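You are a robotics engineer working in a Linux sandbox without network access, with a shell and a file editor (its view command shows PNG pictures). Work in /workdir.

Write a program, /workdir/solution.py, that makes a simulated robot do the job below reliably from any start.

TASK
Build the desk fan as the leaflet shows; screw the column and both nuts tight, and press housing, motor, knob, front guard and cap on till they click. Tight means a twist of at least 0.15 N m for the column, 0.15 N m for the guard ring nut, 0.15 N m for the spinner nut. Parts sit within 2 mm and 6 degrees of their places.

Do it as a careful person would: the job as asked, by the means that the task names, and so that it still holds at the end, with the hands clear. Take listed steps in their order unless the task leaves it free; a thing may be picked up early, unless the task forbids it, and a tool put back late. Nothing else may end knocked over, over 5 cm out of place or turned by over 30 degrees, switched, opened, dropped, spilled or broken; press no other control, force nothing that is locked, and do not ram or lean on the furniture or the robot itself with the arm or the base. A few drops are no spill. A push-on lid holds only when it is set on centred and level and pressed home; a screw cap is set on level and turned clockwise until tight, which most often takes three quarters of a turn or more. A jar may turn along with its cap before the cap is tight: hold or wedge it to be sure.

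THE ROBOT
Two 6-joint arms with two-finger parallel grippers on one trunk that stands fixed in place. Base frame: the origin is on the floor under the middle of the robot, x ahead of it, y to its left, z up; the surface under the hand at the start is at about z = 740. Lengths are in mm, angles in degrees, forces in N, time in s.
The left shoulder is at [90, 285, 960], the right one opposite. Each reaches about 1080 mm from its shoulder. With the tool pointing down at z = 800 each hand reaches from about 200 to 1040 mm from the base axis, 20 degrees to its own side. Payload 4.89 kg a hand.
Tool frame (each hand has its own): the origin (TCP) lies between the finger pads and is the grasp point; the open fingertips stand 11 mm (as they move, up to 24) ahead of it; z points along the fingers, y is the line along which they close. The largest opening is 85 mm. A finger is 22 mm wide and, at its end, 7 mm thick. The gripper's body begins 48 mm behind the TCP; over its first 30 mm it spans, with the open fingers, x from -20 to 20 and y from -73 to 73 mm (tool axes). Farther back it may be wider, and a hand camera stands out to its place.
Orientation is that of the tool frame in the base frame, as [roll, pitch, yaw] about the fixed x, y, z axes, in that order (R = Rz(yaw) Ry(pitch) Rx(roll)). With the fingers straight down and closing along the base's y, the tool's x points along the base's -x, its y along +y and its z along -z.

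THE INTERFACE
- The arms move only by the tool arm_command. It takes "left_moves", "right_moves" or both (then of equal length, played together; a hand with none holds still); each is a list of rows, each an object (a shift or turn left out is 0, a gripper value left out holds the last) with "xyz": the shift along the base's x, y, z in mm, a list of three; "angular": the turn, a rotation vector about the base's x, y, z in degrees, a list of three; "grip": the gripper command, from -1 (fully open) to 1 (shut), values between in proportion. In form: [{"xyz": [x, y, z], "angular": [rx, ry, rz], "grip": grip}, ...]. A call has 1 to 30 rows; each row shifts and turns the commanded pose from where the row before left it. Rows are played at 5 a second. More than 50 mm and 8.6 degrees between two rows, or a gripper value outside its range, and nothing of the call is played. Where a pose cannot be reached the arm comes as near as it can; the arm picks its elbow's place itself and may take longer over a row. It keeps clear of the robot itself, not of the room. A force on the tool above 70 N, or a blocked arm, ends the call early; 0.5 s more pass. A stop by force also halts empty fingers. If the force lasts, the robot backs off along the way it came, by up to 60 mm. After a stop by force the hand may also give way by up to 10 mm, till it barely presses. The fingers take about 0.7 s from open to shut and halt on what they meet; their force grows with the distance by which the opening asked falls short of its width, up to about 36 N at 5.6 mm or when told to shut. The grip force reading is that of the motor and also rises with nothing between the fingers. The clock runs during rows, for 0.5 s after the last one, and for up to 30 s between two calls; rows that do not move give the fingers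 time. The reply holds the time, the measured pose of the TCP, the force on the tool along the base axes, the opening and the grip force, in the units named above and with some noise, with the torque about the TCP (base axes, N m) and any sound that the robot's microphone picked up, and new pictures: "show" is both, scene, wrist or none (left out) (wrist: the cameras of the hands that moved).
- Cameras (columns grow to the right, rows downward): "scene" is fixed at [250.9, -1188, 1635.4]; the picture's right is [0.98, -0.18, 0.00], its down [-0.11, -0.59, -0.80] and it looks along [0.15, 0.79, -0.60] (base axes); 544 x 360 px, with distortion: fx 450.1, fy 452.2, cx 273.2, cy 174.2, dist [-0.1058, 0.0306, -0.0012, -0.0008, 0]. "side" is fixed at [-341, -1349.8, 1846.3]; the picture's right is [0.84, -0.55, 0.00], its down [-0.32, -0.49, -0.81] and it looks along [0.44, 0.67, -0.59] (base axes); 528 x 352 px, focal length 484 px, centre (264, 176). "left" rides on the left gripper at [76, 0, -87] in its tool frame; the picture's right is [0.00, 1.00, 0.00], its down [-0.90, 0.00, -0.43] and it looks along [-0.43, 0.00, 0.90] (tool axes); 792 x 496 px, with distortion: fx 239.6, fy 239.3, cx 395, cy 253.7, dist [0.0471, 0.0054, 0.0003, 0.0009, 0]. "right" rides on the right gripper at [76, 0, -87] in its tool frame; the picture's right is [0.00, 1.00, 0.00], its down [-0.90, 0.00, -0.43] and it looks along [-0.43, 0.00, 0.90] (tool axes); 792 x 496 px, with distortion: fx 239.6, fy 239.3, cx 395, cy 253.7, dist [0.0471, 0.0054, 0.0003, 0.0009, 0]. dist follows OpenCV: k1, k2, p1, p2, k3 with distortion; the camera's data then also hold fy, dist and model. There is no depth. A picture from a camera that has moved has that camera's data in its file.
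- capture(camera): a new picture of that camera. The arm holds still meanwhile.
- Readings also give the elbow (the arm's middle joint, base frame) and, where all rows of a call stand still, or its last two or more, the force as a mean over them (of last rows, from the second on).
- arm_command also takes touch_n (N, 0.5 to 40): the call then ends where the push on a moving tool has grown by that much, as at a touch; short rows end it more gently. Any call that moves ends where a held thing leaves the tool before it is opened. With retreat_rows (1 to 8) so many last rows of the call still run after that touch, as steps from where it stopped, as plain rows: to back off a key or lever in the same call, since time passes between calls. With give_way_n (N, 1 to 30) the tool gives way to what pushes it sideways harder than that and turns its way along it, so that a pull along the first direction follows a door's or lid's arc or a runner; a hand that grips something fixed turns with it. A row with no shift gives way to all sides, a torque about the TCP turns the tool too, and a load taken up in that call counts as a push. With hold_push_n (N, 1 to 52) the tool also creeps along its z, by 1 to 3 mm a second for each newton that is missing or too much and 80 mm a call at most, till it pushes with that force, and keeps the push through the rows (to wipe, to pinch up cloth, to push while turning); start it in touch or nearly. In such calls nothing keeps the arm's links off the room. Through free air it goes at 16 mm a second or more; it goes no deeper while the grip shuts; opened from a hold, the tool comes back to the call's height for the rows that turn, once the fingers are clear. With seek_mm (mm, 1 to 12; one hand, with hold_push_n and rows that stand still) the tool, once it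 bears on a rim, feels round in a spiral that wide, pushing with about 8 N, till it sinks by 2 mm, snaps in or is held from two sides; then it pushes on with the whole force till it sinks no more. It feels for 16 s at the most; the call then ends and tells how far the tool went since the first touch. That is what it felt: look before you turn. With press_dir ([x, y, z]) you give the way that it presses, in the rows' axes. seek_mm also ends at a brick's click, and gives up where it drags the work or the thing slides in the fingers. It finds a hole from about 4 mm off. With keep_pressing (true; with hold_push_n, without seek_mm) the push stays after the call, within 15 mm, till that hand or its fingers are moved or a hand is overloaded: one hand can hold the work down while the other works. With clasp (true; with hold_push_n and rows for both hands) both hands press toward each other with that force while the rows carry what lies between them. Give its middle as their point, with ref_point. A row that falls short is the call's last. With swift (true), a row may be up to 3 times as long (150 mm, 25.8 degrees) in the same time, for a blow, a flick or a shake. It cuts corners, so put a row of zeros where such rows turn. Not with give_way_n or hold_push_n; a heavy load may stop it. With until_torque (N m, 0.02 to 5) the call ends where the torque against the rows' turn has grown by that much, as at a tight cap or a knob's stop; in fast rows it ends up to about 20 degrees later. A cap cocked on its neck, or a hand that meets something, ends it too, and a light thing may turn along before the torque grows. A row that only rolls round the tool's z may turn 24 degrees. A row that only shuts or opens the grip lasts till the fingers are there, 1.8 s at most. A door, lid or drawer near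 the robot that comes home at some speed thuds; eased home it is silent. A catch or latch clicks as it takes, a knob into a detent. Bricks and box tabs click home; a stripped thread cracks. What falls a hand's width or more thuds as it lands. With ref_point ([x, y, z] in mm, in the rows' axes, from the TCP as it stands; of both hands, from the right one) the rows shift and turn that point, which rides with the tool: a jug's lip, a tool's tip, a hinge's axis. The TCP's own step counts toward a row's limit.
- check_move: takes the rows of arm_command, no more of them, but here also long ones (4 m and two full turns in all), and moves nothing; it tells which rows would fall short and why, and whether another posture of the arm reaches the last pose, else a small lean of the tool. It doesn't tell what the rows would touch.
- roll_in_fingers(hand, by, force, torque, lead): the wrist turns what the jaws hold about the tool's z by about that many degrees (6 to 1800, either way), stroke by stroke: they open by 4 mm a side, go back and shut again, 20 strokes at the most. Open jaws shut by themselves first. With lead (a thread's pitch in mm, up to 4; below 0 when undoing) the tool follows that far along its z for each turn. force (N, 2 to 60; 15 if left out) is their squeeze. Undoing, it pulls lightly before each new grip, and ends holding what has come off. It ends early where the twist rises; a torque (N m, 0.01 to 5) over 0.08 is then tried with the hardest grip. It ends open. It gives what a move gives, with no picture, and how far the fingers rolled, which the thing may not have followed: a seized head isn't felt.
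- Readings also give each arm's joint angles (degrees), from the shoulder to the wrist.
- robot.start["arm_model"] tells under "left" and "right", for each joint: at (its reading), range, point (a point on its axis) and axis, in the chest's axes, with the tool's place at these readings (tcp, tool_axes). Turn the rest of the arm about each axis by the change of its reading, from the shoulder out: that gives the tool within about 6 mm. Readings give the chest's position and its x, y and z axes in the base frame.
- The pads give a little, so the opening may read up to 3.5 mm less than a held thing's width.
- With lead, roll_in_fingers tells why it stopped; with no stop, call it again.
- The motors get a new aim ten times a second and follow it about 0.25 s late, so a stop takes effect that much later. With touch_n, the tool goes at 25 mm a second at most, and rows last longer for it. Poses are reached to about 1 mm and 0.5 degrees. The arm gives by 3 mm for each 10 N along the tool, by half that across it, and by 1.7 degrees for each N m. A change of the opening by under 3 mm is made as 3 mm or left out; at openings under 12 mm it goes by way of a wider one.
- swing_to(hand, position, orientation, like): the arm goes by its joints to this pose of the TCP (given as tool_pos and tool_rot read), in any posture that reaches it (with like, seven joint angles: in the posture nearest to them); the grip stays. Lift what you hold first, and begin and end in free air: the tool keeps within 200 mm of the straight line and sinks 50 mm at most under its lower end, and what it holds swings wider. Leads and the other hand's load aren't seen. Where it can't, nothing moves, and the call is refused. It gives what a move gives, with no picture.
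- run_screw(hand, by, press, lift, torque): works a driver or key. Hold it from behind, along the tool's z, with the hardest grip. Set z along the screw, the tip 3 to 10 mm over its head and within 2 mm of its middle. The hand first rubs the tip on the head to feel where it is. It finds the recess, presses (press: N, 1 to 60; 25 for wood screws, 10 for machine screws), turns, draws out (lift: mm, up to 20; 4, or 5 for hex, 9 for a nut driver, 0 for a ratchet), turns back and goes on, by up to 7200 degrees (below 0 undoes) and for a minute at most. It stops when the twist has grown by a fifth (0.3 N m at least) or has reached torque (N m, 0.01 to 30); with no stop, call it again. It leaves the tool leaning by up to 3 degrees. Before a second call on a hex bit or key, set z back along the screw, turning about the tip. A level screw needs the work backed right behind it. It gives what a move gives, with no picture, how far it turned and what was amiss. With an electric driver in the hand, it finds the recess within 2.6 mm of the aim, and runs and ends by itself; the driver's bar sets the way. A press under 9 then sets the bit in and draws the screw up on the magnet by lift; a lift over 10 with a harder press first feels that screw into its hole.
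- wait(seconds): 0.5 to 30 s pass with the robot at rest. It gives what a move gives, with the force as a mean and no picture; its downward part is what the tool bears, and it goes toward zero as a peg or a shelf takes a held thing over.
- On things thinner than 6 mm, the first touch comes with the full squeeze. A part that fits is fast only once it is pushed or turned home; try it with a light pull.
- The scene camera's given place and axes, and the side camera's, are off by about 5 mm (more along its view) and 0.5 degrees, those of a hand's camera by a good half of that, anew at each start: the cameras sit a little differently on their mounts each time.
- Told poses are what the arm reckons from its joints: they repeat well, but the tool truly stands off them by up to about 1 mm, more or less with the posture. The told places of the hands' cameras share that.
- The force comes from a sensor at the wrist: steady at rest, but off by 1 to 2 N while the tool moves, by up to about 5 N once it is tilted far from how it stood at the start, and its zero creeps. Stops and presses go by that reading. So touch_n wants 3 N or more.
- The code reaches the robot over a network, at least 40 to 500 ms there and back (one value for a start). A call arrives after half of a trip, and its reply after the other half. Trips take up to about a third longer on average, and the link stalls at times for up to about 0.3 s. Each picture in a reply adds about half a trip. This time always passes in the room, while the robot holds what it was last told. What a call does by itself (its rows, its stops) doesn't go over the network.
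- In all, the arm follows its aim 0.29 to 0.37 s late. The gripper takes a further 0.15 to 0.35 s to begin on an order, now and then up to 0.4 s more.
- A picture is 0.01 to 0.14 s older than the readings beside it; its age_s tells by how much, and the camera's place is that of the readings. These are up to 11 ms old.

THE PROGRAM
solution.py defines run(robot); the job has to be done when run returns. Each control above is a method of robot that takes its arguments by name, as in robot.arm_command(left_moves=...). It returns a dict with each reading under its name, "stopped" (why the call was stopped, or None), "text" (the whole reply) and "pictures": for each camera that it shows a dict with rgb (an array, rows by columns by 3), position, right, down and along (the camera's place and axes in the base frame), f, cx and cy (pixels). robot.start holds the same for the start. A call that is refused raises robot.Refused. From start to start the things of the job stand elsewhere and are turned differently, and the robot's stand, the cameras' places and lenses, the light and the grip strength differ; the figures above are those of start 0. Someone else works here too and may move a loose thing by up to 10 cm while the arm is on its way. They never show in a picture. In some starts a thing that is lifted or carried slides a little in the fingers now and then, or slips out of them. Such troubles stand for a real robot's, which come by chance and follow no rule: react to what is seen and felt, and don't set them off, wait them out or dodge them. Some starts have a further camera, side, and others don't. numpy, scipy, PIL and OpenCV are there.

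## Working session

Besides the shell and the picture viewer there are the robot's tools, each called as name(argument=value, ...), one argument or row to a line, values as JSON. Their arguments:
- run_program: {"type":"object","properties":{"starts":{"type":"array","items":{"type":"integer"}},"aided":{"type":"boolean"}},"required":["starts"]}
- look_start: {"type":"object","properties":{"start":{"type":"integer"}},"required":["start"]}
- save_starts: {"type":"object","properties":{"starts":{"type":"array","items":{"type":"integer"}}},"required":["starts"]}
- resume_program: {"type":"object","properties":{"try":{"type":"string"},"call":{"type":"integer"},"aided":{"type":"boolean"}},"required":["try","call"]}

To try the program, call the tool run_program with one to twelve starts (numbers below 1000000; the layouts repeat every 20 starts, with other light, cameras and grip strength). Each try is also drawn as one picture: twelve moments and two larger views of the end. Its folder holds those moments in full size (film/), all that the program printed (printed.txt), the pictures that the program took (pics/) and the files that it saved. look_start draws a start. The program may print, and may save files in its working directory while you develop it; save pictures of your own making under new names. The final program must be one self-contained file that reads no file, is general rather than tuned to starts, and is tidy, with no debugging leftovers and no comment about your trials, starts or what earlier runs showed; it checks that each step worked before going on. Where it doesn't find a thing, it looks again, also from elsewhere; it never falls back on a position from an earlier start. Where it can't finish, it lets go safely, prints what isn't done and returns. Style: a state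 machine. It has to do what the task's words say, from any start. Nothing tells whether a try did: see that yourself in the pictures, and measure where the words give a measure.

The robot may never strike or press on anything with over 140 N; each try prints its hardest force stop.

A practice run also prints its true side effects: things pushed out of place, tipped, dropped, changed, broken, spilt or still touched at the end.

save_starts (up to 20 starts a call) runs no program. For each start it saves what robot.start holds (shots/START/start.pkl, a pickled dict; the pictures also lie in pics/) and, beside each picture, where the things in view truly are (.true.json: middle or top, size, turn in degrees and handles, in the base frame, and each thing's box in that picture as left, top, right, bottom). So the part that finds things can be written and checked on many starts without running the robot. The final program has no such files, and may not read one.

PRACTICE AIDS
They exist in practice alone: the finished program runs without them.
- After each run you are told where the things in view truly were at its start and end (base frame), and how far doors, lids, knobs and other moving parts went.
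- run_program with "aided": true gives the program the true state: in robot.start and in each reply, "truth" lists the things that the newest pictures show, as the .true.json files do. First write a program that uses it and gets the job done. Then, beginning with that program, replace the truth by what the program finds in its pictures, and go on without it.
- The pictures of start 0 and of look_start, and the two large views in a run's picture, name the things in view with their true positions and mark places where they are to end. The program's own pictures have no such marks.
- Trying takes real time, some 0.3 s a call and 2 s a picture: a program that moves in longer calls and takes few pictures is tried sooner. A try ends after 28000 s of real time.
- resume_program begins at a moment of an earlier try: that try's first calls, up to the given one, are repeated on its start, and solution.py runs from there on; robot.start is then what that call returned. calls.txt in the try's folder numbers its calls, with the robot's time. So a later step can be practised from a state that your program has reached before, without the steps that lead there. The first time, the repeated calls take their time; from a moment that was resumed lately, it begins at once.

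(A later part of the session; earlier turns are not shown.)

```bash
cd /workdir; cat src/a_geometry.py src/b_parts.py
```

```text
"""Builds the desk fan of the leaflet with two arms and their hand cameras.

Lengths are in mm, angles in degrees, forces in N; places are in the base frame.
A part's own frame has its origin in the middle of its foot and z up, as it sits in the fan.
"""
from dataclasses import dataclass, replace
from functools import lru_cache
from itertools import islice, product

import cv2
import numpy as np
from scipy.ndimage import maximum_filter1d
from scipy.spatial.transform import Rotation

TABLE = 740.0
UP = np.array([0.0, 0.0, 1.0])
FINGERS_DOWN = np.diag([-1.0, 1.0, -1.0])
CAMERA_IN_TOOL = np.array([76.0, 0.0, -87.0])
FULL_GAP = 85.0
SIDES = ("left", "right")


# ---------------------------------------------------------------- geometry

def turn(vector):
    """Rotation matrix of a rotation vector in degrees."""
    return cv2.Rodrigues(np.radians(np.asarray(vector, float)))[0]


def turn_z(angle):
    return turn([0.0, 0.0, angle])


def rotation_vector(matrix):
    return Rotation.from_matrix(matrix).as_rotvec(degrees=True)


def wrap(angle, period=360.0):
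    return (angle + period / 2) % period - period / 2


def length(vector):
    return float(np.linalg.norm(vector))


def unit(vector):
    return vector / (np.linalg.norm(vector, axis=-1, keepdims=True) + 1e-9)


def angle_between(first, second):
    """Of unit vectors."""
    return np.degrees(np.arccos(np.clip((first * second).sum(-1), -1, 1)))


def tip_ahead(gap):
    """How far the fingertips stand ahead of the TCP at this opening."""
    return float(np.interp(gap, [0, 9, 16, 28, 45, 56, 70, 85],
                           [24.1, 24.6, 24.8, 24.1, 22.3, 19.9, 16.6, 11.1]))


@dataclass(frozen=True)
class Pose:
    """A place and the axes there; or a row of many."""
    at: np.ndarray
    axes: np.ndarray

    def __matmul__(self, other):
        return Pose(self.place(other.at), self.axes @ other.axes)

    def __getitem__(self, chosen):
        return Pose(self.at[chosen], self.axes[chosen])

    def place(self, points):
        return np.asarray(points, float) @ self.axes.T + self.at

    def place_each(self, points):
        """The points as each pose of a row places them."""
        return points @ self.axes.swapaxes(-1, -2) + self.at[..., None, :]

    def local(self, points):
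        return (np.asarray(points, float) - self.at) @ self.axes

    def inverse(self):
        return Pose(-self.at @ self.axes, self.axes.T)

    def shifted(self, shift):
        return Pose(self.at + shift, self.axes)

    def raised(self, height):
        return self.shifted(height * UP)

    def spun(self, angle):
        return Pose(self.at, turn_z(angle) @ self.axes)


def upright(x, y, z, yaw=0.0):
    return Pose(np.array([x, y, z], float), turn_z(yaw))


def row_of(poses):
    return Pose(*map(np.array, zip(*((pose.at, pose.axes) for pose in poses))))


# ---------------------------------------------------------------- the parts

# An outline's points lie on a plain edge, on the ridge of a thin wall, or on the top or the foot
# of an outer wall. A top is used where its wall faces away from the camera, a foot where it faces it.
# A line along a round wall shows only where the wall turns away.
EDGE, RIDGE, TOP, FOOT, WALL = range(5)


@dataclass(frozen=True)
class Outline:
    """Points with tangents (anticlockwise from above) along the lines that a part shows."""
    points: np.ndarray
    tangents: np.ndarray
    roles: np.ndarray

    def __add__(self, other):
        return Outline(np.vstack([self.points, other.points]),
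                       np.vstack([self.tangents, other.tangents]),
                       np.concatenate([self.roles, other.roles]))

    def placed(self, pose):
        return Outline(pose.place(self.points), self.tangents @ pose.axes.T, self.roles)

    def only(self, chosen):
        return Outline(self.points[chosen], self.tangents[chosen], self.roles[chosen])


def circle(radius, z, role=EDGE, y=0.0, count=None):
    angles = np.linspace(0, 2 * np.pi, count or int(np.clip(2.6 * radius, 12, 90)), endpoint=False)
    cos, sin = np.cos(angles), np.sin(angles)
    return Outline(np.c_[radius * cos, y + radius * sin, np.full_like(cos, z)],
                   np.c_[-sin, cos, 0 * cos], np.full(len(cos), role))


def line(start, end, role=EDGE):
    start, end = np.array(start, float), np.array(end, float)
    span = length(end - start)
    steps = np.linspace(2, span - 2, int(np.clip(span / 2.2, 3, 16)))
    tangent = (end - start) / span
    return Outline(start + steps[:, None] * tangent, np.tile(tangent, (len(steps), 1)),
                   np.full(len(steps), role))


def rectangle(size_x, size_y, z, role=EDGE):
    corners = [(i * size_x / 2, j * size_y / 2, z) for i, j in ((1, 1), (-1, 1), (-1, -1), (1, -1))]
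    return joined(line(corners[k - 1], corners[k], role) for k in range(4))


def drum(radius, low, high):
    return circle(radius, high, TOP) + circle(radius, low, FOOT)


def box(size_x, size_y, high):
    return rectangle(size_x, size_y, high, TOP) + rectangle(size_x, size_y, 0, FOOT)


def joined(outlines):
    first, *rest = outlines
    return sum(rest, first)


@dataclass(frozen=True)
class Block:
    """An upright box (half sizes a, b), cylinder (radius) or ring (and inner) between two heights."""
    low: float
    high: float
    radius: float = 0.0
    inner: float = 0.0
    a: float = 0.0
    b: float = 0.0
    x: float = 0.0
    y: float = 0.0
    solid: bool = True      # else it is the room that spokes or blades take up

    def distance(self, points):
        x, y = np.abs(points[..., 0] - self.x) - self.a, np.abs(points[..., 1] - self.y) - self.b
        across = np.hypot(np.maximum(x, 0), np.maximum(y, 0)) + np.minimum(np.maximum(x, y), 0)
        across = np.maximum(across - self.radius, self.inner - across if self.inner else -np.inf)
        along = np.maximum(points[..., 2] - self.high, self.low - points[..., 2])
        return np.hypot(np.maximum(across, 0), np.maximum(along, 0)) + np.minimum(np.maximum(across, along), 0)

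    def points(self):
        """Points round the block, and across it where it is wide."""
        if self.radius:
            flat = np.vstack([circle(radius, 0, count=24 if radius > 35 else 12).points
                              for radius in np.arange(self.radius, self.inner, -22)])
        else:
            flat = np.array(list(product((-self.a, 0, self.a), (-self.b, 0, self.b), (0,))))
        levels = np.linspace(self.low, self.high, 2 + int((self.high - self.low) // 25))
        return np.vstack([flat + (self.x, self.y, z) for z in levels])

    def lines(self):
        """Its edges, and lines along a round wall."""
        if self.radius:
            rims = [circle(radius, z) for radius in {self.radius, self.inner} - {0} for z in (self.low, self.high)]
            feet, role = circle(self.radius, self.low, count=24).points, WALL
        else:
            rims = [rectangle(2 * self.a, 2 * self.b, z) for z in (self.low, self.high)]
            feet, role = np.array(list(product((-self.a, self.a), (-self.b, self.b), (self.low,)))), EDGE
        return joined(rims + [line(foot, (*foot[:2], self.high), role) for foot in feet if self.high - self.low > 5])

    def grown(self, by):
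        return replace(self, low=self.low - by, high=self.high + by, radius=self.radius and self.radius + by,
                       inner=self.inner and self.inner - by, a=self.a and self.a + by, b=self.b and self.b + by)

    def placed(self, pose):
        """The block at an upright pose that is turned by a multiple of 90 degrees."""
        a, b, _ = np.abs(pose.axes @ (self.a, self.b, 0))
        x, y, z = pose.at
        return replace(self, low=self.low + z, high=self.high + z, a=a, b=b, x=x, y=y)


def cage(low, high, radius, inner=0.0):
    return Block(low, high, radius, inner, solid=False)


@dataclass(frozen=True)
class Grip:
    """Fingers from above that close along the part's y, their tips centred on a point of it."""
    width: float
    tips: tuple


@dataclass(frozen=True)
class Stance:
    """One way in which a part rests on the table, and how it looks then (in its own frame)."""
    rest: Pose
    outline: Outline
    filled: np.ndarray      # points that show the part's colour
    empty: np.ndarray       # points that do not
    period: float           # the turn after which it looks the same; 0 if it is round


@dataclass(eq=False)
class Kind:
    name: str
    colour: str
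    blocks: list
    outline: Outline
    filled: Outline
    empty: Outline
    grip: Grip = None       # by which it is fitted
    period: float = 0.0
    holes: tuple = ()       # outlines of their mouths
    reversible: bool = False
    clarity: float = 0.26   # the strength of its edges in a picture

    def __post_init__(self):
        self.hull = np.vstack([block.points() for block in self.blocks])
        self.height = max(block.high for block in self.blocks)
        self.reach = np.linalg.norm(self.hull[:, :2], axis=1).max()
        self.centre = self.height / 2 * UP
        self.girth = np.hypot(self.reach, self.height / 2)
        self.tumbles = self.reach < 31          # whether it can rest on its side
        self.stances = [Stance(upright(0, 0, 0), self.outline, self.filled.points, self.empty.points, self.period)]
        if self.tumbles and not self.period and self.height > self.reach:
            self.stances.append(self.lying_round())

    def distance(self, points, solid=False):
        return np.min([block.distance(points) for block in self.blocks if block.solid or not solid], axis=0)

    def resting(self, up):
        """Its pose on the level z = 0, with its centre over the origin and this way of its own up."""
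        about = np.cross(up, UP)
        axes = turn(angle_between(up, UP) * (unit(about) if length(about) > 1e-6 else np.array([0, 1, 0])))
        return Pose(-axes @ self.centre * (1, 1, 0) - (self.hull @ up).min() * UP, axes)

    def lying_round(self):
        """On its side, with its own -x up."""
        body = self.blocks[0]
        sides = [line((0, s * b.radius, b.low), (0, s * b.radius, b.high))
                 for b in self.blocks for s in (-1, 1) if b.high - b.low > 6]
        ends = [circle(body.radius, z) for z in (body.low, body.high)]
        ends = [end.only(end.points[:, 0] < -0.4 * body.radius) for end in ends]
        filled = [(-0.8 * body.radius, y * body.radius, z) for y in (-0.5, 0, 0.5)
                  for z in np.linspace(3, body.high - 3, 6)]
        filled += [(-0.8 * b.radius, 0, z) for b in self.blocks[1:] if b.radius > 5
                   for z in np.linspace(b.low + 4, b.high - 2, 6)]
        empty = [(0, s * (b.radius + 5), z) for b in self.blocks for s in (-1, 1)
                 for z in np.linspace(b.low + 3, b.high - 1, 4)]
        empty += [(0, y, z) for y in (-5, 0, 5) for z in (-7, self.height + 6)]
        return Stance(self.resting(np.array([-1.0, 0, 0])), joined(sides + ends), np.array(filled), np.array(empty), 360)


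WEIGHT = Kind("ballast weight", "grey", [Block(0, 22, a=8, b=28)],
              box(16, 56, 22), rectangle(8, 48, 22), rectangle(30, 70, 22), Grip(56, (-3, 0, 13)), 180,
              reversible=True, clarity=0.28)
SWITCH = Kind("speed switch", "black", [Block(0, 22, a=10, b=10), Block(22, 39, 3)],
              box(20, 20, 21) + circle(2.5, 39, TOP), rectangle(15, 15, 22), rectangle(36, 36, 22),
              Grip(20, (3, 0, 13.5)), 90, clarity=0.165)
BATTERY = Kind("battery pack", "blue", [Block(0, 22, a=10, b=17)],
               box(20, 34, 21), rectangle(14, 28, 22), rectangle(32, 46, 22), Grip(34, (8, 0, 14.5)), 180,
               reversible=True, clarity=0.21)
COVER = Kind("base cover", "beige", [Block(0, 20, 62), Block(20, 30, 18.5)],
             circle(62, 19.5, TOP) + circle(10.25, 30) + circle(4, 20, y=-36, count=30),
             circle(52, 20) + circle(26, 20), circle(68, 20) + circle(6, 30) + circle(2, 20, y=-36, count=50),
             Grip(37, (0, 0, 22)), 360, (circle(10.25, 30), circle(4, 20, y=-36, count=30)), clarity=0.3)
KNOB = Kind("speed knob", "teal", [Block(0, 15, 11)],
            drum(11, 0, 14.5), circle(7, 15), circle(16, 15), Grip(22, (0, 0, 3)), holes=(circle(3.2, 0),))
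COLUMN = Kind("column", "teal", [Block(0, 55, 14), Block(55, 66, 8)],
              drum(14, 0, 55), circle(11, 55) + circle(5, 66), circle(20, 55), Grip(28, (0, 0, 36)),
              holes=(circle(4, 0),))
HOUSING = Kind("motor housing", "beige",
               [Block(0, 17, 15.5), cage(17, 34, 15.5), Block(34, 43, 20), Block(43, 46, 28), Block(46, 60, 18, 14.3)],
               drum(28, 43, 46) + circle(14.3, 60), circle(24, 46), circle(34, 46), Grip(36, (0, 0, 48)),
               holes=(circle(8, 0),), clarity=0.22)
MOTOR = Kind("motor", "brown", [Block(0, 36, 14), Block(36, 76, 2.5)],
             drum(13.4, 0, 36), circle(10, 36), circle(20, 36), Grip(28, (0, 0, 28.5)), clarity=0.16)
REAR_GUARD = Kind("rear guard", "beige",
                  [Block(0, 3, 31, 18.6), Block(30, 40, 74, 70.5), cage(0, 12, 50, 31), cage(4, 27, 74, 50)],
                  circle(74, 34, TOP) + circle(31, 3) + circle(18.6, 3),
                  circle(70.5, 40) + circle(25, 3), circle(81, 34) + circle(11, 3), Grip(5.5, (0, 70.5, 28.8)))
RING_NUT = Kind("guard ring nut", "teal", [Block(0, 13, 24.5, 18.2)], drum(24.2, 0, 13) + circle(18.2, 13),
                circle(21.3, 13), circle(30, 13) + circle(9, 13) + circle(11, 13), Grip(49, (0, 0, 3)), reversible=True,
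                clarity=0.3)
PROPELLER = Kind("propeller", "teal", [cage(0, 14, 58), Block(0, 24, 16)],
                 circle(15.5, 24, TOP) + circle(3, 24), circle(10, 24) + circle(38, 7), circle(66, 7),
                 Grip(32, (0, 0, 16)), holes=(circle(3, 24),), clarity=0.2)
SPINNER = Kind("spinner nut", "beige", [Block(0, 14.5, 13), Block(14.5, 18, 9)],
               drum(13, 0, 14), circle(8, 18), circle(18, 18), Grip(26, (0, 0, 3)), holes=(circle(3.2, 0),),
               clarity=0.3)
FRONT_GUARD = Kind("front guard", "beige", [Block(0, 11, 75, 70), cage(11, 42, 75), Block(42, 54, 19)],
                   drum(74.75, 0, 11) + circle(19, 54, TOP), circle(72.5, 11) + circle(14, 54) + circle(8, 54),
                   circle(81, 11), Grip(38, (0, 0, 45)), clarity=0.18)
CAP = Kind("hub cap", "teal", [Block(0, 13, 22)],
           drum(21.9, 0, 11.5), circle(17, 13) + circle(8, 13), circle(27, 13), Grip(44, (0, 0, 3)),
           holes=(circle(19.3, 0),))
STRANGER = Kind("thing of another job", "yellow", [Block(0, 50, 32)], circle(25, 30), circle(15, 30), circle(35, 30))


@dataclass(frozen=True)
class Step:
    """One part's way into the fan. Heights are those of the part's foot above the table."""
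    kind: Kind
    fixing: str             # "lay", "click" or "screw"
    entry: float            # above this it can touch nothing
    start: float            # where it rests before it is pressed or turned
    home: float
    radius: float = 0.0     # of a seat beside the fan's axis
    bearing: float = 0.0

    def seat(self, height):
        return upright(0, 0, height, self.bearing) @ upright(self.radius, 0, 0)


STEPS = [
    Step(WEIGHT, "lay", 13, 4, 4, 32, 0),
    Step(WEIGHT, "lay", 13, 4, 4, 32, 180),
    Step(SWITCH, "lay", 13, 4, 4, 36, -90),
    Step(BATTERY, "lay", 13, 4, 4, 33, 90),
    Step(COVER, "lay", 44, 14, 14),
    Step(KNOB, "click", 43, 35.5, 34, 36, -90),
    Step(COLUMN, "screw", 58, 47.3, 44),
    Step(HOUSING, "click", 110, 100.5, 99),
    Step(MOTOR, "click", 159, 133, 132),
    Step(REAR_GUARD, "lay", 170, 144, 144),
    Step(RING_NUT, "screw", 170, 157, 147),
    Step(PROPELLER, "lay", 208, 172, 172),
    Step(SPINNER, "screw", 208, 202, 196),
    Step(FRONT_GUARD, "click", 186, 179.2, 178),
    Step(CAP, "click", 232, 224.3, 223.4),
]


def fan_after(count):
    """The fan as one part, when so many steps are done."""
    done = STEPS[:count]
    blocks = [Block(0, 12, 62), Block(12, 19.5, 62, 54.7), Block(12, 43, 10), Block(43, 58, 4)]
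    blocks += [block.placed(step.seat(step.home)) for step in done for block in step.kind.blocks]
    post = circle(3.5, 58, TOP)
    if count < 5:
        pockets = [rectangle(2 * s.kind.blocks[0].a + 4.2, 2 * s.kind.blocks[0].b + 4.2, 12.2, RIDGE).placed(s.seat(0))
                   for s in STEPS[count:4]]
        tops = [s.kind.outline.only(s.kind.outline.roles == TOP).placed(s.seat(s.home)) for s in done]
        outline = joined([circle(62, 14, TOP), circle(54.7, 19.5), post] + pockets + tops)
        return Kind("fan", "beige", blocks, outline, circle(58, 19) + circle(14, 6), circle(68, 14), period=360)
    lid, bore, guard = circle(62, 33.5, TOP, count=60), circle(10.25, 44), circle(74, 178, TOP, count=60)
    motor, shaft = circle(13.4, 168, TOP), circle(2.5, 208, TOP)
    outline = [lid + bore + post + circle(2.5, 43, TOP, -36, 30),
               lid + bore + post + circle(11, 48.5, TOP, -36),
               lid + circle(14, 99, TOP),
               lid + circle(14.3, 159),
               lid + motor + shaft,
               guard + motor + shaft,
               guard + circle(24.2, 160, TOP) + motor + shaft,
               guard + circle(15.5, 196, TOP) + shaft,
               guard + circle(13, 210, TOP),
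               circle(74.75, 189, TOP) + circle(19, 232, TOP),
               circle(74.75, 189, TOP) + circle(21.9, 235, TOP)][count - 5]
    if count < 7:
        empty = circle(68, 34) + circle(2, 38, y=-36, count=60)
        return Kind("fan", "beige", blocks, outline, circle(54, 34), empty, period=360)
    if count < 10:
        return Kind("fan", "beige", blocks, outline, circle(54, 34), circle(68, 34))
    top, seat = done[-1].kind, done[-1].seat(done[-1].home)
    return Kind("fan", top.colour, blocks, outline, top.filled.placed(seat), top.empty.placed(seat))


@dataclass(eq=False)
class Thing:
    """A part at the place where it was last seen."""
    kind: Kind
    pose: Pose
    score: float = 0.0
    studied: bool = False   # whether it was seen from all round

    @property
    def centre(self):
        return self.pose.place(self.kind.centre)

    @property
    def middle(self):
        """The point of the table under its centre."""
        return self.centre * (1, 1, 0) + TABLE * UP

    @property
    def tilt(self):
        return angle_between(self.pose.axes[:, 2], UP)

    @property
    def yaw(self):
        return np.degrees(np.arctan2(*self.pose.axes[1::-1, 0]))

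    @property
    def stands(self):
        """Whether it is upright on the table."""
        return self.tilt < 1 and abs(self.pose.at[2] - TABLE) < 1

    def hull(self):
        return self.pose.place(self.kind.hull)

    def distance(self, points):
        return self.kind.distance(self.pose.local(points))

    def overlaps(self, other):
        """Whether the two would have to lie in one place."""
        if length(self.middle - other.middle) > 160:
            return False
        hulls = [cv2.convexHull(thing.hull()[:, :2].astype(np.float32)) for thing in (self, other)]
        return cv2.intersectConvexConvex(*hulls)[0] > 0.3 * min(map(cv2.contourArea, hulls))
```

```bash
cd /workdir; cat src/c_vision.py
```

```text
# ---------------------------------------------------------------- seeing

def ramp(values, zero, one):
    return np.clip((values - zero) / (one - zero), 0, 1)


class Eye:
    """A hand camera: the error of its mount, and the colour in which it shows the table."""

    def __init__(self):
        self.mount = np.zeros(6)
        self.grey = np.full(3, 110.0)

    def learn_grey(self, views, points):
        """Takes the table's colour from points that lie mostly on bare table."""
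        samples = []
        for view in views:
            pixels = view.project(points)
            samples.append(view.sample(pixels)[view.shows(pixels)])
        self.grey = np.median(np.vstack(samples), axis=0)


class View:
    """One picture of a hand camera."""

    def __init__(self, eye, picture, tool, gap, load=None):
        self.eye, self.tool, self.gap, self.load = eye, tool, gap, load
        self.image = cv2.GaussianBlur(picture["rgb"].astype(np.float32), (0, 0), 0.6)
        u, _, v = np.linalg.svd(np.array([picture[k] for k in ("right", "down", "along")], float))
        self.told = Pose(np.array(picture["position"], float), (u @ v).T)
        self.focus = np.array([picture["f"], picture.get("fy", picture["f"])])
        self.centre = np.array([picture["cx"], picture["cy"]])
        self.lens = picture.get("dist", [0.0] * 5)
        self.masks = {}

    def camera(self):
        return self.told @ Pose(self.eye.mount[:3], turn(self.eye.mount[3:]))

    def project(self, points):
        local = self.camera().local(points)
        depth = np.maximum(local[..., 2], 1.0)
        x, y = np.clip(local[..., 0] / depth, -4, 4), np.clip(local[..., 1] / depth, -4, 4)
        k1, k2, p1, p2, k3 = self.lens
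        square = x * x + y * y
        gain = 1 + square * (k1 + square * (k2 + square * k3))
        bent = np.stack([x * gain + 2 * p1 * x * y + p2 * (square + 2 * x * x),
                         y * gain + 2 * p2 * x * y + p1 * (square + 2 * y * y)], -1)
        return bent * self.focus + self.centre

    def free_mask(self, hide_load=True):
        """1 where the picture shows neither the fingers nor what they hold."""
        key = self.eye.mount.round(1).tobytes(), hide_load
        if key not in self.masks:
            mask = np.zeros(self.image.shape[:2], np.uint8)
            mask[3:400, 3:-3] = 1
            tip, inner = tip_ahead(self.gap), self.gap / 2
            hulls = []
            for s in (-1, 1):
                hulls.append(list(product((-12.5, 12), (s * (inner - 1), s * (inner + 14)), (tip + 1.5, tip - 45))))
                hulls.append(list(product((-15, 15), (s * inner, s * (inner + 33)), (tip - 30,)))
                             + list(product((-21, 21), (s * min(inner, 12), s * 80), (-55,))))
            if self.load and hide_load:
                hulls.append(self.load.held.place(self.load.kind.hull))
            for hull in hulls:
                corners = np.clip(self.project(self.tool.place(hull)), -5000, 5000).astype(np.int32)
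                cv2.fillConvexPoly(mask, cv2.convexHull(corners), 0)
            self.masks[key] = cv2.erode(mask, np.ones((5, 5), np.uint8))
        return self.masks[key]

    def sample(self, pixels, source=None, how=cv2.INTER_LINEAR):
        source = self.image if source is None else source
        grid = pixels.reshape(len(pixels), -1, 2).astype(np.float32)
        return cv2.remap(source, grid, None, how).reshape(pixels.shape[:-1] + source.shape[2:])

    def shows(self, pixels):
        return self.sample(pixels, self.free_mask(), cv2.INTER_NEAREST) > 0

    def tones(self, pixels):
        """Logarithm of the colour, with the table's as zero."""
        return np.log((self.sample(pixels) + 8) / (self.eye.grey + 8).astype(np.float32))

    def edges_beside_fingers(self):
        return np.dstack(edges_of(np.log(self.image + 8))) * self.free_mask(False)[..., None]

    def snap(self, outline, reach):
        """Where the outline's points truly show, across the outline and within reach pixels.

        Gives which points show, their pixels, their normals and their contrast.
        """
        pixels = self.project(outline.points)
        along = self.project(outline.points + 0.5 * outline.tangents) - pixels
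        along /= np.linalg.norm(along, axis=1, keepdims=True) + 1e-9
        normals = along[:, ::-1] * (1, -1)
        offsets = np.arange(-reach - 1.5, reach + 1.51, 0.25)
        track = pixels[:, None] + normals[:, None] * offsets[:, None]
        sight = self.camera().at - outline.points
        facing = (np.cross(outline.tangents, UP) * sight).sum(1) / np.linalg.norm(sight, axis=1)
        seen = (self.shows(track[:, [0, -1]]).all(1)
                & (outline.roles != np.where(facing > 0.02, TOP, FOOT)))
        profile = sum(self.sample(track + k * along[:, None], how=cv2.INTER_CUBIC) for k in (-1, 0, 1))
        profile /= 3 * self.eye.grey
        edge = np.linalg.norm(profile[:, 8:-4] - profile[:, 4:-8], axis=-1)
        light = profile.sum(-1)
        ridge = np.maximum(light[:, 6:-6] - (light[:, :-12] + light[:, 12:]) / 2, 0) / 2
        response = np.where(outline.roles[:, None] == RIDGE, ridge, edge)
        offsets = offsets[6:-6]
        peaks = np.zeros_like(response)
        inner = response[:, 1:-1]
        peaks[:, 1:-1] = inner * ((inner >= response[:, :-2]) & (inner > response[:, 2:]))
        best = np.argmax(peaks * np.exp(-0.5 * (offsets / reach) ** 2), axis=1).clip(1, len(offsets) - 2)
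        rows = np.arange(len(best))
        before, top, after = (response[rows, best + k] for k in (-1, 0, 1))
        offset = offsets[best] + 0.125 * np.clip((before - after) / (before - 2 * top + after - 1e-9), -1, 1)
        return seen, pixels + normals * offset[:, None], normals, peaks[rows, best]


def colour_of(tones, name):
    """How far each pixel has the named colour, from 0 to 1."""
    red, green, blue = np.moveaxis(tones, -1, 0)
    light, greenish, bluish = (red + green + blue) / 3, green - red, blue - green
    if name == "teal":
        return ramp(greenish, 0.12, 0.35) * ramp(bluish, -0.25, -0.15) * ramp(bluish, 0.3, 0.2)
    if name == "blue":
        return ramp(bluish, 0.2, 0.45)
    if name == "black":
        return ramp(light, -0.1, -0.55) * ramp(np.abs(greenish) + np.abs(bluish), 0.35, 0.2)
    if name == "yellow":
        return ramp(red - blue, 0.7, 0.9)
    warm = ramp(red - blue, 0.05, 0.17) * ramp(red - blue, 0.9, 0.7)
    if name == "beige":
        return np.maximum(warm, ramp(light, 0.35, 0.55) * ramp(np.abs(greenish), 0.25, 0.15))
    if name == "brown":
        return ramp(red - blue, 0.02, 0.12) * ramp(red - blue, 0.9, 0.7)
    return ramp(np.abs(greenish) + np.abs(bluish), 0.25, 0.12)


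def edges_of(tones):
    """Edge strength times the cosine and the sine of twice the edge's direction."""
    smooth = cv2.GaussianBlur(tones, (0, 0), 0.7)
    dx, dy = cv2.Sobel(smooth, -1, 1, 0, scale=1 / 8), cv2.Sobel(smooth, -1, 0, 1, scale=1 / 8)
    xx, yy, xy = (np.einsum("ijk,ijk->ij", a, b) for a, b in ((dx, dx), (dy, dy), (dx, dy)))
    strength = np.sqrt(xx + yy + 1e-8)
    crest = np.maximum(strength - cv2.GaussianBlur(strength, (0, 0), 1.8), 0)
    scale = crest / (crest + 0.015) / strength ** 2
    return (xx - yy) * scale, 2 * xy * scale


class Map:
    """Several views laid over each other on level planes, to search a stretch of the table."""

    SPARSE = 4              # only every so many cells are projected

    def __init__(self, views, low, high, cell):
        self.views, self.cell = views, cell
        counts = np.ceil(np.subtract(high, low) / cell / self.SPARSE).astype(int) * self.SPARSE
        self.grid = np.stack(np.meshgrid(*(low[k] + cell * np.arange(counts[k]) for k in (0, 1))), -1)
        self.layers = {}

    def warped(self, z):
        """For each view its tones on the plane z, and how much each of its cells counts."""
        size = self.grid.shape[1::-1]
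        sparse = cv2.resize(self.grid, None, fx=1 / self.SPARSE, fy=1 / self.SPARSE, interpolation=cv2.INTER_AREA)
        points = np.dstack([sparse, np.full(sparse.shape[:2], z)])
        for view in self.views:
            offset = view.camera().at - points
            steepness = offset[..., 2] ** 2 / (offset ** 2).sum(-1)
            pixels = cv2.resize(view.project(points).astype(np.float32), size)
            weight = view.shows(pixels) * cv2.resize(ramp(steepness, 0.3, 0.9).astype(np.float32) ** 2, size)
            if weight.any():
                x, y, wide, high = cv2.boundingRect((weight > 0).astype(np.uint8))
                window = np.s_[y:y + high, x:x + wide]
                yield window, view.tones(pixels[window]), weight[window]

    def layer(self, z, name):
        """The mean tones, a colour, or the edges (by twice their direction) on the plane z."""
        if (z, "tones") not in self.layers:
            total = np.full(self.grid.shape[:2], 1e-3, np.float32)
            sums = np.zeros(self.grid.shape[:2] + (5,), np.float32)
            for window, tones, weight in self.warped(z):
                weight = cv2.erode(weight, np.ones((5, 5), np.uint8), borderValue=0)
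                sums[window] += np.dstack([tones, *edges_of(tones)]) * weight[..., None]
                total[window] += weight
            mean = sums / total[..., None]
            self.layers.update({(z, "tones"): mean[..., :3], (z, "known"): total > 0.05,
                                (z, "cos"): mean[..., 3].copy(), (z, "sin"): mean[..., 4].copy(),
                                (z, "edge"): np.hypot(mean[..., 3], mean[..., 4])})
        if (z, name) not in self.layers:
            self.layers[z, name] = colour_of(self.layers[z, "tones"], name).astype(np.float32)
        return self.layers[z, name]

    def mean(self, name, points, cells, factors=None):
        """For each cell, the mean of a layer over the points when they are centred there."""
        factors = np.ones(len(points)) if factors is None else factors
        offsets = np.round(points[:, :2] / self.cell).astype(int) @ (1, self.grid.shape[1])
        levels = np.round(points[:, 2] / 4) * 4
        return sum(factors[levels == z].astype(np.float32)
                   @ self.layer(z, name).take(offsets[levels == z, None] + cells, mode="clip")
                   for z in np.unique(levels)) / len(points)

    def colour_match(self, kind, stance, poses, cells):
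        filled, empty = (np.vstack([pose.place(points)[k % len(poses)::len(poses)] for k, pose in enumerate(poses)])
                         for points in (stance.filled, stance.empty))
        match = self.mean(kind.colour, filled, cells)
        return match if kind.colour == "grey" else match - self.mean(kind.colour, empty, cells)

    def edge_match(self, outline, cells):
        """How well edges run along the outline on both of its sides."""
        twice = 2 * np.arctan2(outline.tangents[:, 1], outline.tangents[:, 0])
        side = np.cross(outline.tangents, UP)
        side = np.sign((side * (outline.points - outline.points.mean(0))).sum(1)) * (side @ (0.8, 0.6, 0)) > 0
        halves = [-(self.mean("cos", outline.points[half], cells, np.cos(twice[half]))
                    + self.mean("sin", outline.points[half], cells, np.sin(twice[half]))) for half in (side, ~side)]
        return np.sqrt(np.maximum(halves, 0).prod(0))

    def candidates(self, kind, stance, allowed, count=4):
        """The most likely places of a part in one stance, among the allowed cells."""
        outline = stance.outline.only(stance.outline.roles != FOOT)
        span = np.linalg.norm(stance.rest.place(outline.points)[:, :2], axis=1).max()
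        turns = max(1, int(stance.period / np.clip(np.degrees(1.6 * self.cell / span), 4, 10)))
        poses = [upright(0, 0, TABLE, yaw) @ stance.rest for yaw in np.arange(turns) * stance.period / turns]
        cells = np.flatnonzero(allowed)
        if turns > 1:
            spread = np.vstack([pose.place(outline.points)[k::turns] for k, pose in enumerate(poses)])
            rough = self.colour_match(kind, stance, poses, cells) * self.mean("edge", spread, cells)
            cells = cells[np.argsort(-rough)[:200000 // turns]]
        scores = np.array([np.maximum(self.colour_match(kind, stance, [pose], cells), 0)
                           * self.edge_match(outline.placed(pose), cells) for pose in poses])
        spots, best, found = self.grid.reshape(-1, 2)[cells], scores.max(0), []
        while len(found) < count and best.max(initial=0) > 0.03:
            k = np.argmax(best)
            found.append(Thing(kind, poses[np.argmax(scores[:, k])].shifted([*spots[k], 0]), float(best[k])))
            best = best * (np.linalg.norm(spots - spots[k], axis=1) > max(0.6 * span, 14))
        return found


@dataclass
class Room:
    """The table's front edge, the walls beside and behind it, and the leaflet's easel."""
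    front: float
    left: float
    easel: Pose             # middle of its foot; x points under it, y along the foot
    easel_half: float
    strangers: list         # things that are not of this job

    DEPTH = 660.0
    WIDTH = 1230.0          # another job's things lie beyond

    @classmethod
    def seen_in(cls, views):
        chart = Map(views, (130, -700), (1150, 850), 2.5)
        tones, known = chart.layer(TABLE, "tones"), chart.layer(TABLE, "known")
        xs, ys = chart.grid[0, :, 0], chart.grid[:, 0, 1]

        def step(profile):
            return np.convolve(profile, [1, 1, 1, 1, 0, -1, -1, -1, -1], "same") / 4

        band = np.abs(ys) < 380
        greenness = np.median((2 * tones[..., 1] - tones[..., 0] - tones[..., 2])[band], axis=0)
        covered = cv2.erode(known[band].all(0).astype(np.uint8), np.ones(9, np.uint8)).ravel() > 0
        fall = -step(greenness) * covered * (xs < 650)
        front = xs[np.argmax(fall)] if fall.max() > 0.1 else xs[covered][0]

        band = (xs > front + 40) & (xs < front + 350)
        blueness = np.median((2 * tones[..., 2] - tones[..., 0])[:, band], axis=1)
        covered = cv2.erode((known[:, band].mean(1) > 0.6).astype(np.uint8), np.ones(9, np.uint8)).ravel() > 0
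        left = ys[np.argmax(step(blueness) * covered * (ys > 520))]

        light = cv2.GaussianBlur(tones.mean(-1), (0, 0), 0.7)
        rise = np.zeros_like(light)
        rise[:, 2:-2] = (light[:, 4:] - light[:, :-4]) * known[:, 4:] * known[:, :-4]
        feet = np.nonzero((xs > front + 330) & (xs < front + 520))[0]
        rows, best = np.arange(len(ys)), None
        for slant in np.arange(-12, 12.1, 0.5):
            lean = np.round(-np.tan(np.radians(slant)) * ys / chart.cell).astype(int)
            along = rise[rows[:, None], np.clip(feet + lean[:, None], 0, len(xs) - 1)]
            scores = np.percentile(along[(ys > -130) & (ys < 170)], 30, axis=0)
            if best is None or scores.max() > best[0]:
                best = scores.max(), slant, xs[feet[np.argmax(scores)]], along[:, np.argmax(scores)]
        score, slant, foot, along = best
        width = int(420 / chart.cell)
        middle = ys[np.argmax(np.convolve(np.minimum(along, score), np.ones(width), "same"))]
        easel = upright(foot - np.tan(np.radians(slant)) * middle, middle, TABLE, slant)

        _, _, stats, middles = cv2.connectedComponentsWithStats((chart.layer(TABLE + 28, "yellow") > 0.5).astype(np.uint8))
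        spots = chart.grid[0, 0] + chart.cell * middles[1:][stats[1:, cv2.CC_STAT_AREA] > 8]
        room = cls(front, left, easel, 220.0, [])
        room.strangers = [Thing(STRANGER, upright(*spot, TABLE)) for spot in spots if room.holds(spot)]
        return room

    def chart(self, views):
        return Map(views, (self.front - 90, self.left - self.WIDTH - 40), (self.front + self.DEPTH, self.left + 30), 2.0)

    def easel_distance(self, points):
        x, y, z = np.moveaxis(self.easel.local(points), -1, 0)
        return np.max([0.5 * z - 0.866 * x, np.abs(y) - self.easel_half, z - 268], axis=0)

    def distance(self, points):
        """Distance from the walls and the easel."""
        walls = np.minimum(self.left - points[..., 1], self.front + self.DEPTH - points[..., 0])
        return np.minimum(walls, self.easel_distance(points))

    def holds(self, points, margin=0.0):
        """Whether points lie on the open table top."""
        flat = np.concatenate([points[..., :2], np.full(points.shape[:-1] + (1,), TABLE)], -1)
        return ((self.distance(flat) > margin) & (flat[..., 0] > self.front + margin)
                & (flat[..., 1] > self.left - self.WIDTH + margin))


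class Relief:
    """The height of whatever stands on the table, cell by cell."""

    CELL = 3.0
    CORNER = np.array([100.0, -950.0])
    SHAPE = (580, 390)

    def __init__(self, room, things):
        self.heights = np.full(self.SHAPE, TABLE, np.float32)
        shapes = [(thing.pose.place(block.points()), block, thing.tilt) for thing in things for block in thing.kind.blocks]
        if room:
            corners = [[(x, y, min(1.73 * foot + 9, 268)) for x in (foot, 200) for y in (-room.easel_half, room.easel_half)]
                       for foot in range(0, 160, 5)]
            shapes += [(room.easel.place(points), None, 0) for points in corners]
        for points, block, tilt in sorted(shapes, key=lambda shape: shape[0][:, 2].max()):
            cells, top = self.cells(points), float(points[:, 2].max())
            if block and block.inner and tilt < 10:
                radius, width = (block.radius + block.inner) / 2 / self.CELL, (block.radius - block.inner) / self.CELL
                cv2.circle(self.heights, cells.mean(0).round().astype(int).tolist(), round(radius), top, max(round(width), 1))
            else:
                cv2.fillConvexPoly(self.heights, cv2.convexHull(cells), top)

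    def cells(self, points):
        return np.clip(np.rint((points[..., :2] - self.CORNER) / self.CELL), 0, np.array(self.SHAPE[::-1]) - 1).astype(np.int32)

    def under(self, points, within=0.0):
        """The greatest height within a distance of each point."""
        size = 2 * round(within / self.CELL) + 1
        cells = self.cells(points)
        return cv2.dilate(self.heights, cv2.getStructuringElement(cv2.MORPH_ELLIPSE, (size, size)))[cells[..., 1], cells[..., 0]]

    def headroom(self, paths, balls, margin):
        """For each point of each path the least height at which the balls round that point pass over all."""
        sizes = 8 * np.ceil(balls[0, :, 3] / 8)
        return np.max([(self.under(paths[:, :, None] + balls[:, sizes == size, :2], size + margin)
                        - balls[:, sizes == size, 2] + balls[0, sizes == size, 3]).max(-1)
                       for size in np.unique(sizes)], axis=0) + margin


def find_parts(chart, room, kinds, others=(), near=None):
    """The places of these parts that together fit the chart best; None for a part not found."""
    allowed = room.holds(chart.grid, 5.0) & chart.layer(TABLE, "known")
    if near is not None:
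        allowed &= np.linalg.norm(chart.grid - near[:2], axis=-1) < 110
    options = {}
    for kind in set(kinds):
        things = [thing for stance in kind.stances for thing in chart.candidates(kind, stance, allowed)]
        options[kind] = sorted((thing for thing in things if not any(map(thing.overlaps, [*others, *room.strangers]))),
                               key=lambda thing: -thing.score)

    def worth(thing):
        return thing.score if thing else 0.0

    best = [-np.inf, None]

    def choose(chosen, total):
        rest = kinds[len(chosen):]
        if total + sum(worth(next(iter(options[kind]), None)) for kind in rest) <= best[0]:
            return
        if not rest:
            best[:] = total, chosen
            return
        for thing in [*options[rest[0]], None]:
            if thing is None or not any(thing.overlaps(other) for other in chosen if other):
                choose(chosen + [thing], total + worth(thing))

    choose([], 0.0)
    return best[1]


@dataclass
class Fit:
    pose: Pose
    support: float          # the share of the outline in sight that lies on an edge
    in_sight: float         # the share of the outline that is in sight


def fit_outline(views, outline, pose, reaches=(5, 3, 1.5), eye=None, starts=None):
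    """Shifts and turns a pose on the level till the outline lies on the pictures' edges.

    The outline's size may give a little. With eye, the mount of that camera is corrected too;
    starts then tells where each view shows the outline.
    """
    middle = outline.points.mean(0)
    give = 0.005 + 0.4 / np.abs(outline.points - middle)[:, :2].max()
    doubt = np.array([20, 20, 5, 1e-4, 3, 3, 7, 0.35, 0.35, 0.35] if eye else [20, 20, 5, give])
    change = np.r_[np.zeros(4), eye.mount if eye else []]

    def moved(values):
        if eye:
            eye.mount = values[4:]
        return pose.shifted([*values[:2], 0]).spun(values[2])

    def grown(points, values):
        return points + values[3] * (points - middle)

    def misfit(values):
        now = moved(values)
        return np.concatenate([((view.project(now.place(grown(points, values))) - pixels) * normals).sum(1)
                               for view, points, pixels, normals, _ in marks])

    for reach in reaches:
        marks = []
        sized = Outline(grown(outline.points, change), outline.tangents, outline.roles)
        for view, start in zip(views, starts or [moved(change)] * len(views)):
            seen, *found = view.snap(sized.placed(start), reach)
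            marks.append([view, outline.points[seen]] + [values[seen] for values in found])
        starts = None
        contrast = np.concatenate([mark[4] for mark in marks])
        for _ in range(5):
            errors = misfit(change)
            slopes = np.array([(misfit(change + step) - errors) / 0.001 for step in 0.001 * np.eye(len(change))])
            weights = ramp(contrast, 0.02, 0.15) / (1 + (errors / (0.35 * reach)) ** 2)
            change = change - np.linalg.solve((slopes * weights) @ slopes.T + np.diag(doubt ** -2.0),
                                              (slopes * weights) @ errors + change / doubt ** 2)
    on_edge = (np.abs(misfit(change)) < 1.0) & (contrast > 0.05)
    return Fit(moved(change), on_edge.sum() / max(len(on_edge), 10),
               len(on_edge) / len(views) / (outline.roles != FOOT).sum())


def colour_share(view, thing, marks):
    """How much of the thing's colour the picture shows at these marks of the thing."""
    pixels = view.project(thing.pose.place(marks.points))
    seen = view.shows(pixels)
    return colour_of(view.tones(pixels), thing.kind.colour)[seen].sum() / max(seen.sum(), 1)


def locate(view, thing, within=14.0):
    """An upright thing as a close picture shows it near the place where it is expected, or None."""
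    kind, margin = thing.kind, thing.kind.reach + within + 16
    chart = Map([view], thing.middle[:2] - margin, thing.middle[:2] + margin, 1.5)
    near = np.linalg.norm(chart.grid - thing.middle[:2], axis=-1) < within
    best = None
    for guess in [thing] + chart.candidates(kind, kind.stances[0], near, 1):
        fit = fit_outline([view], kind.outline, guess.pose)
        found = Thing(kind, fit.pose)
        filled, empty = (colour_share(view, found, marks) for marks in (kind.filled, kind.empty))
        found.score = fit.support + filled - empty * (kind.colour != "grey")
        if fit.support > 0.45 and fit.in_sight > 0.2 and filled > 0.3 and (not best or found.score > best.score + 0.05):
            best = found
    return best
```

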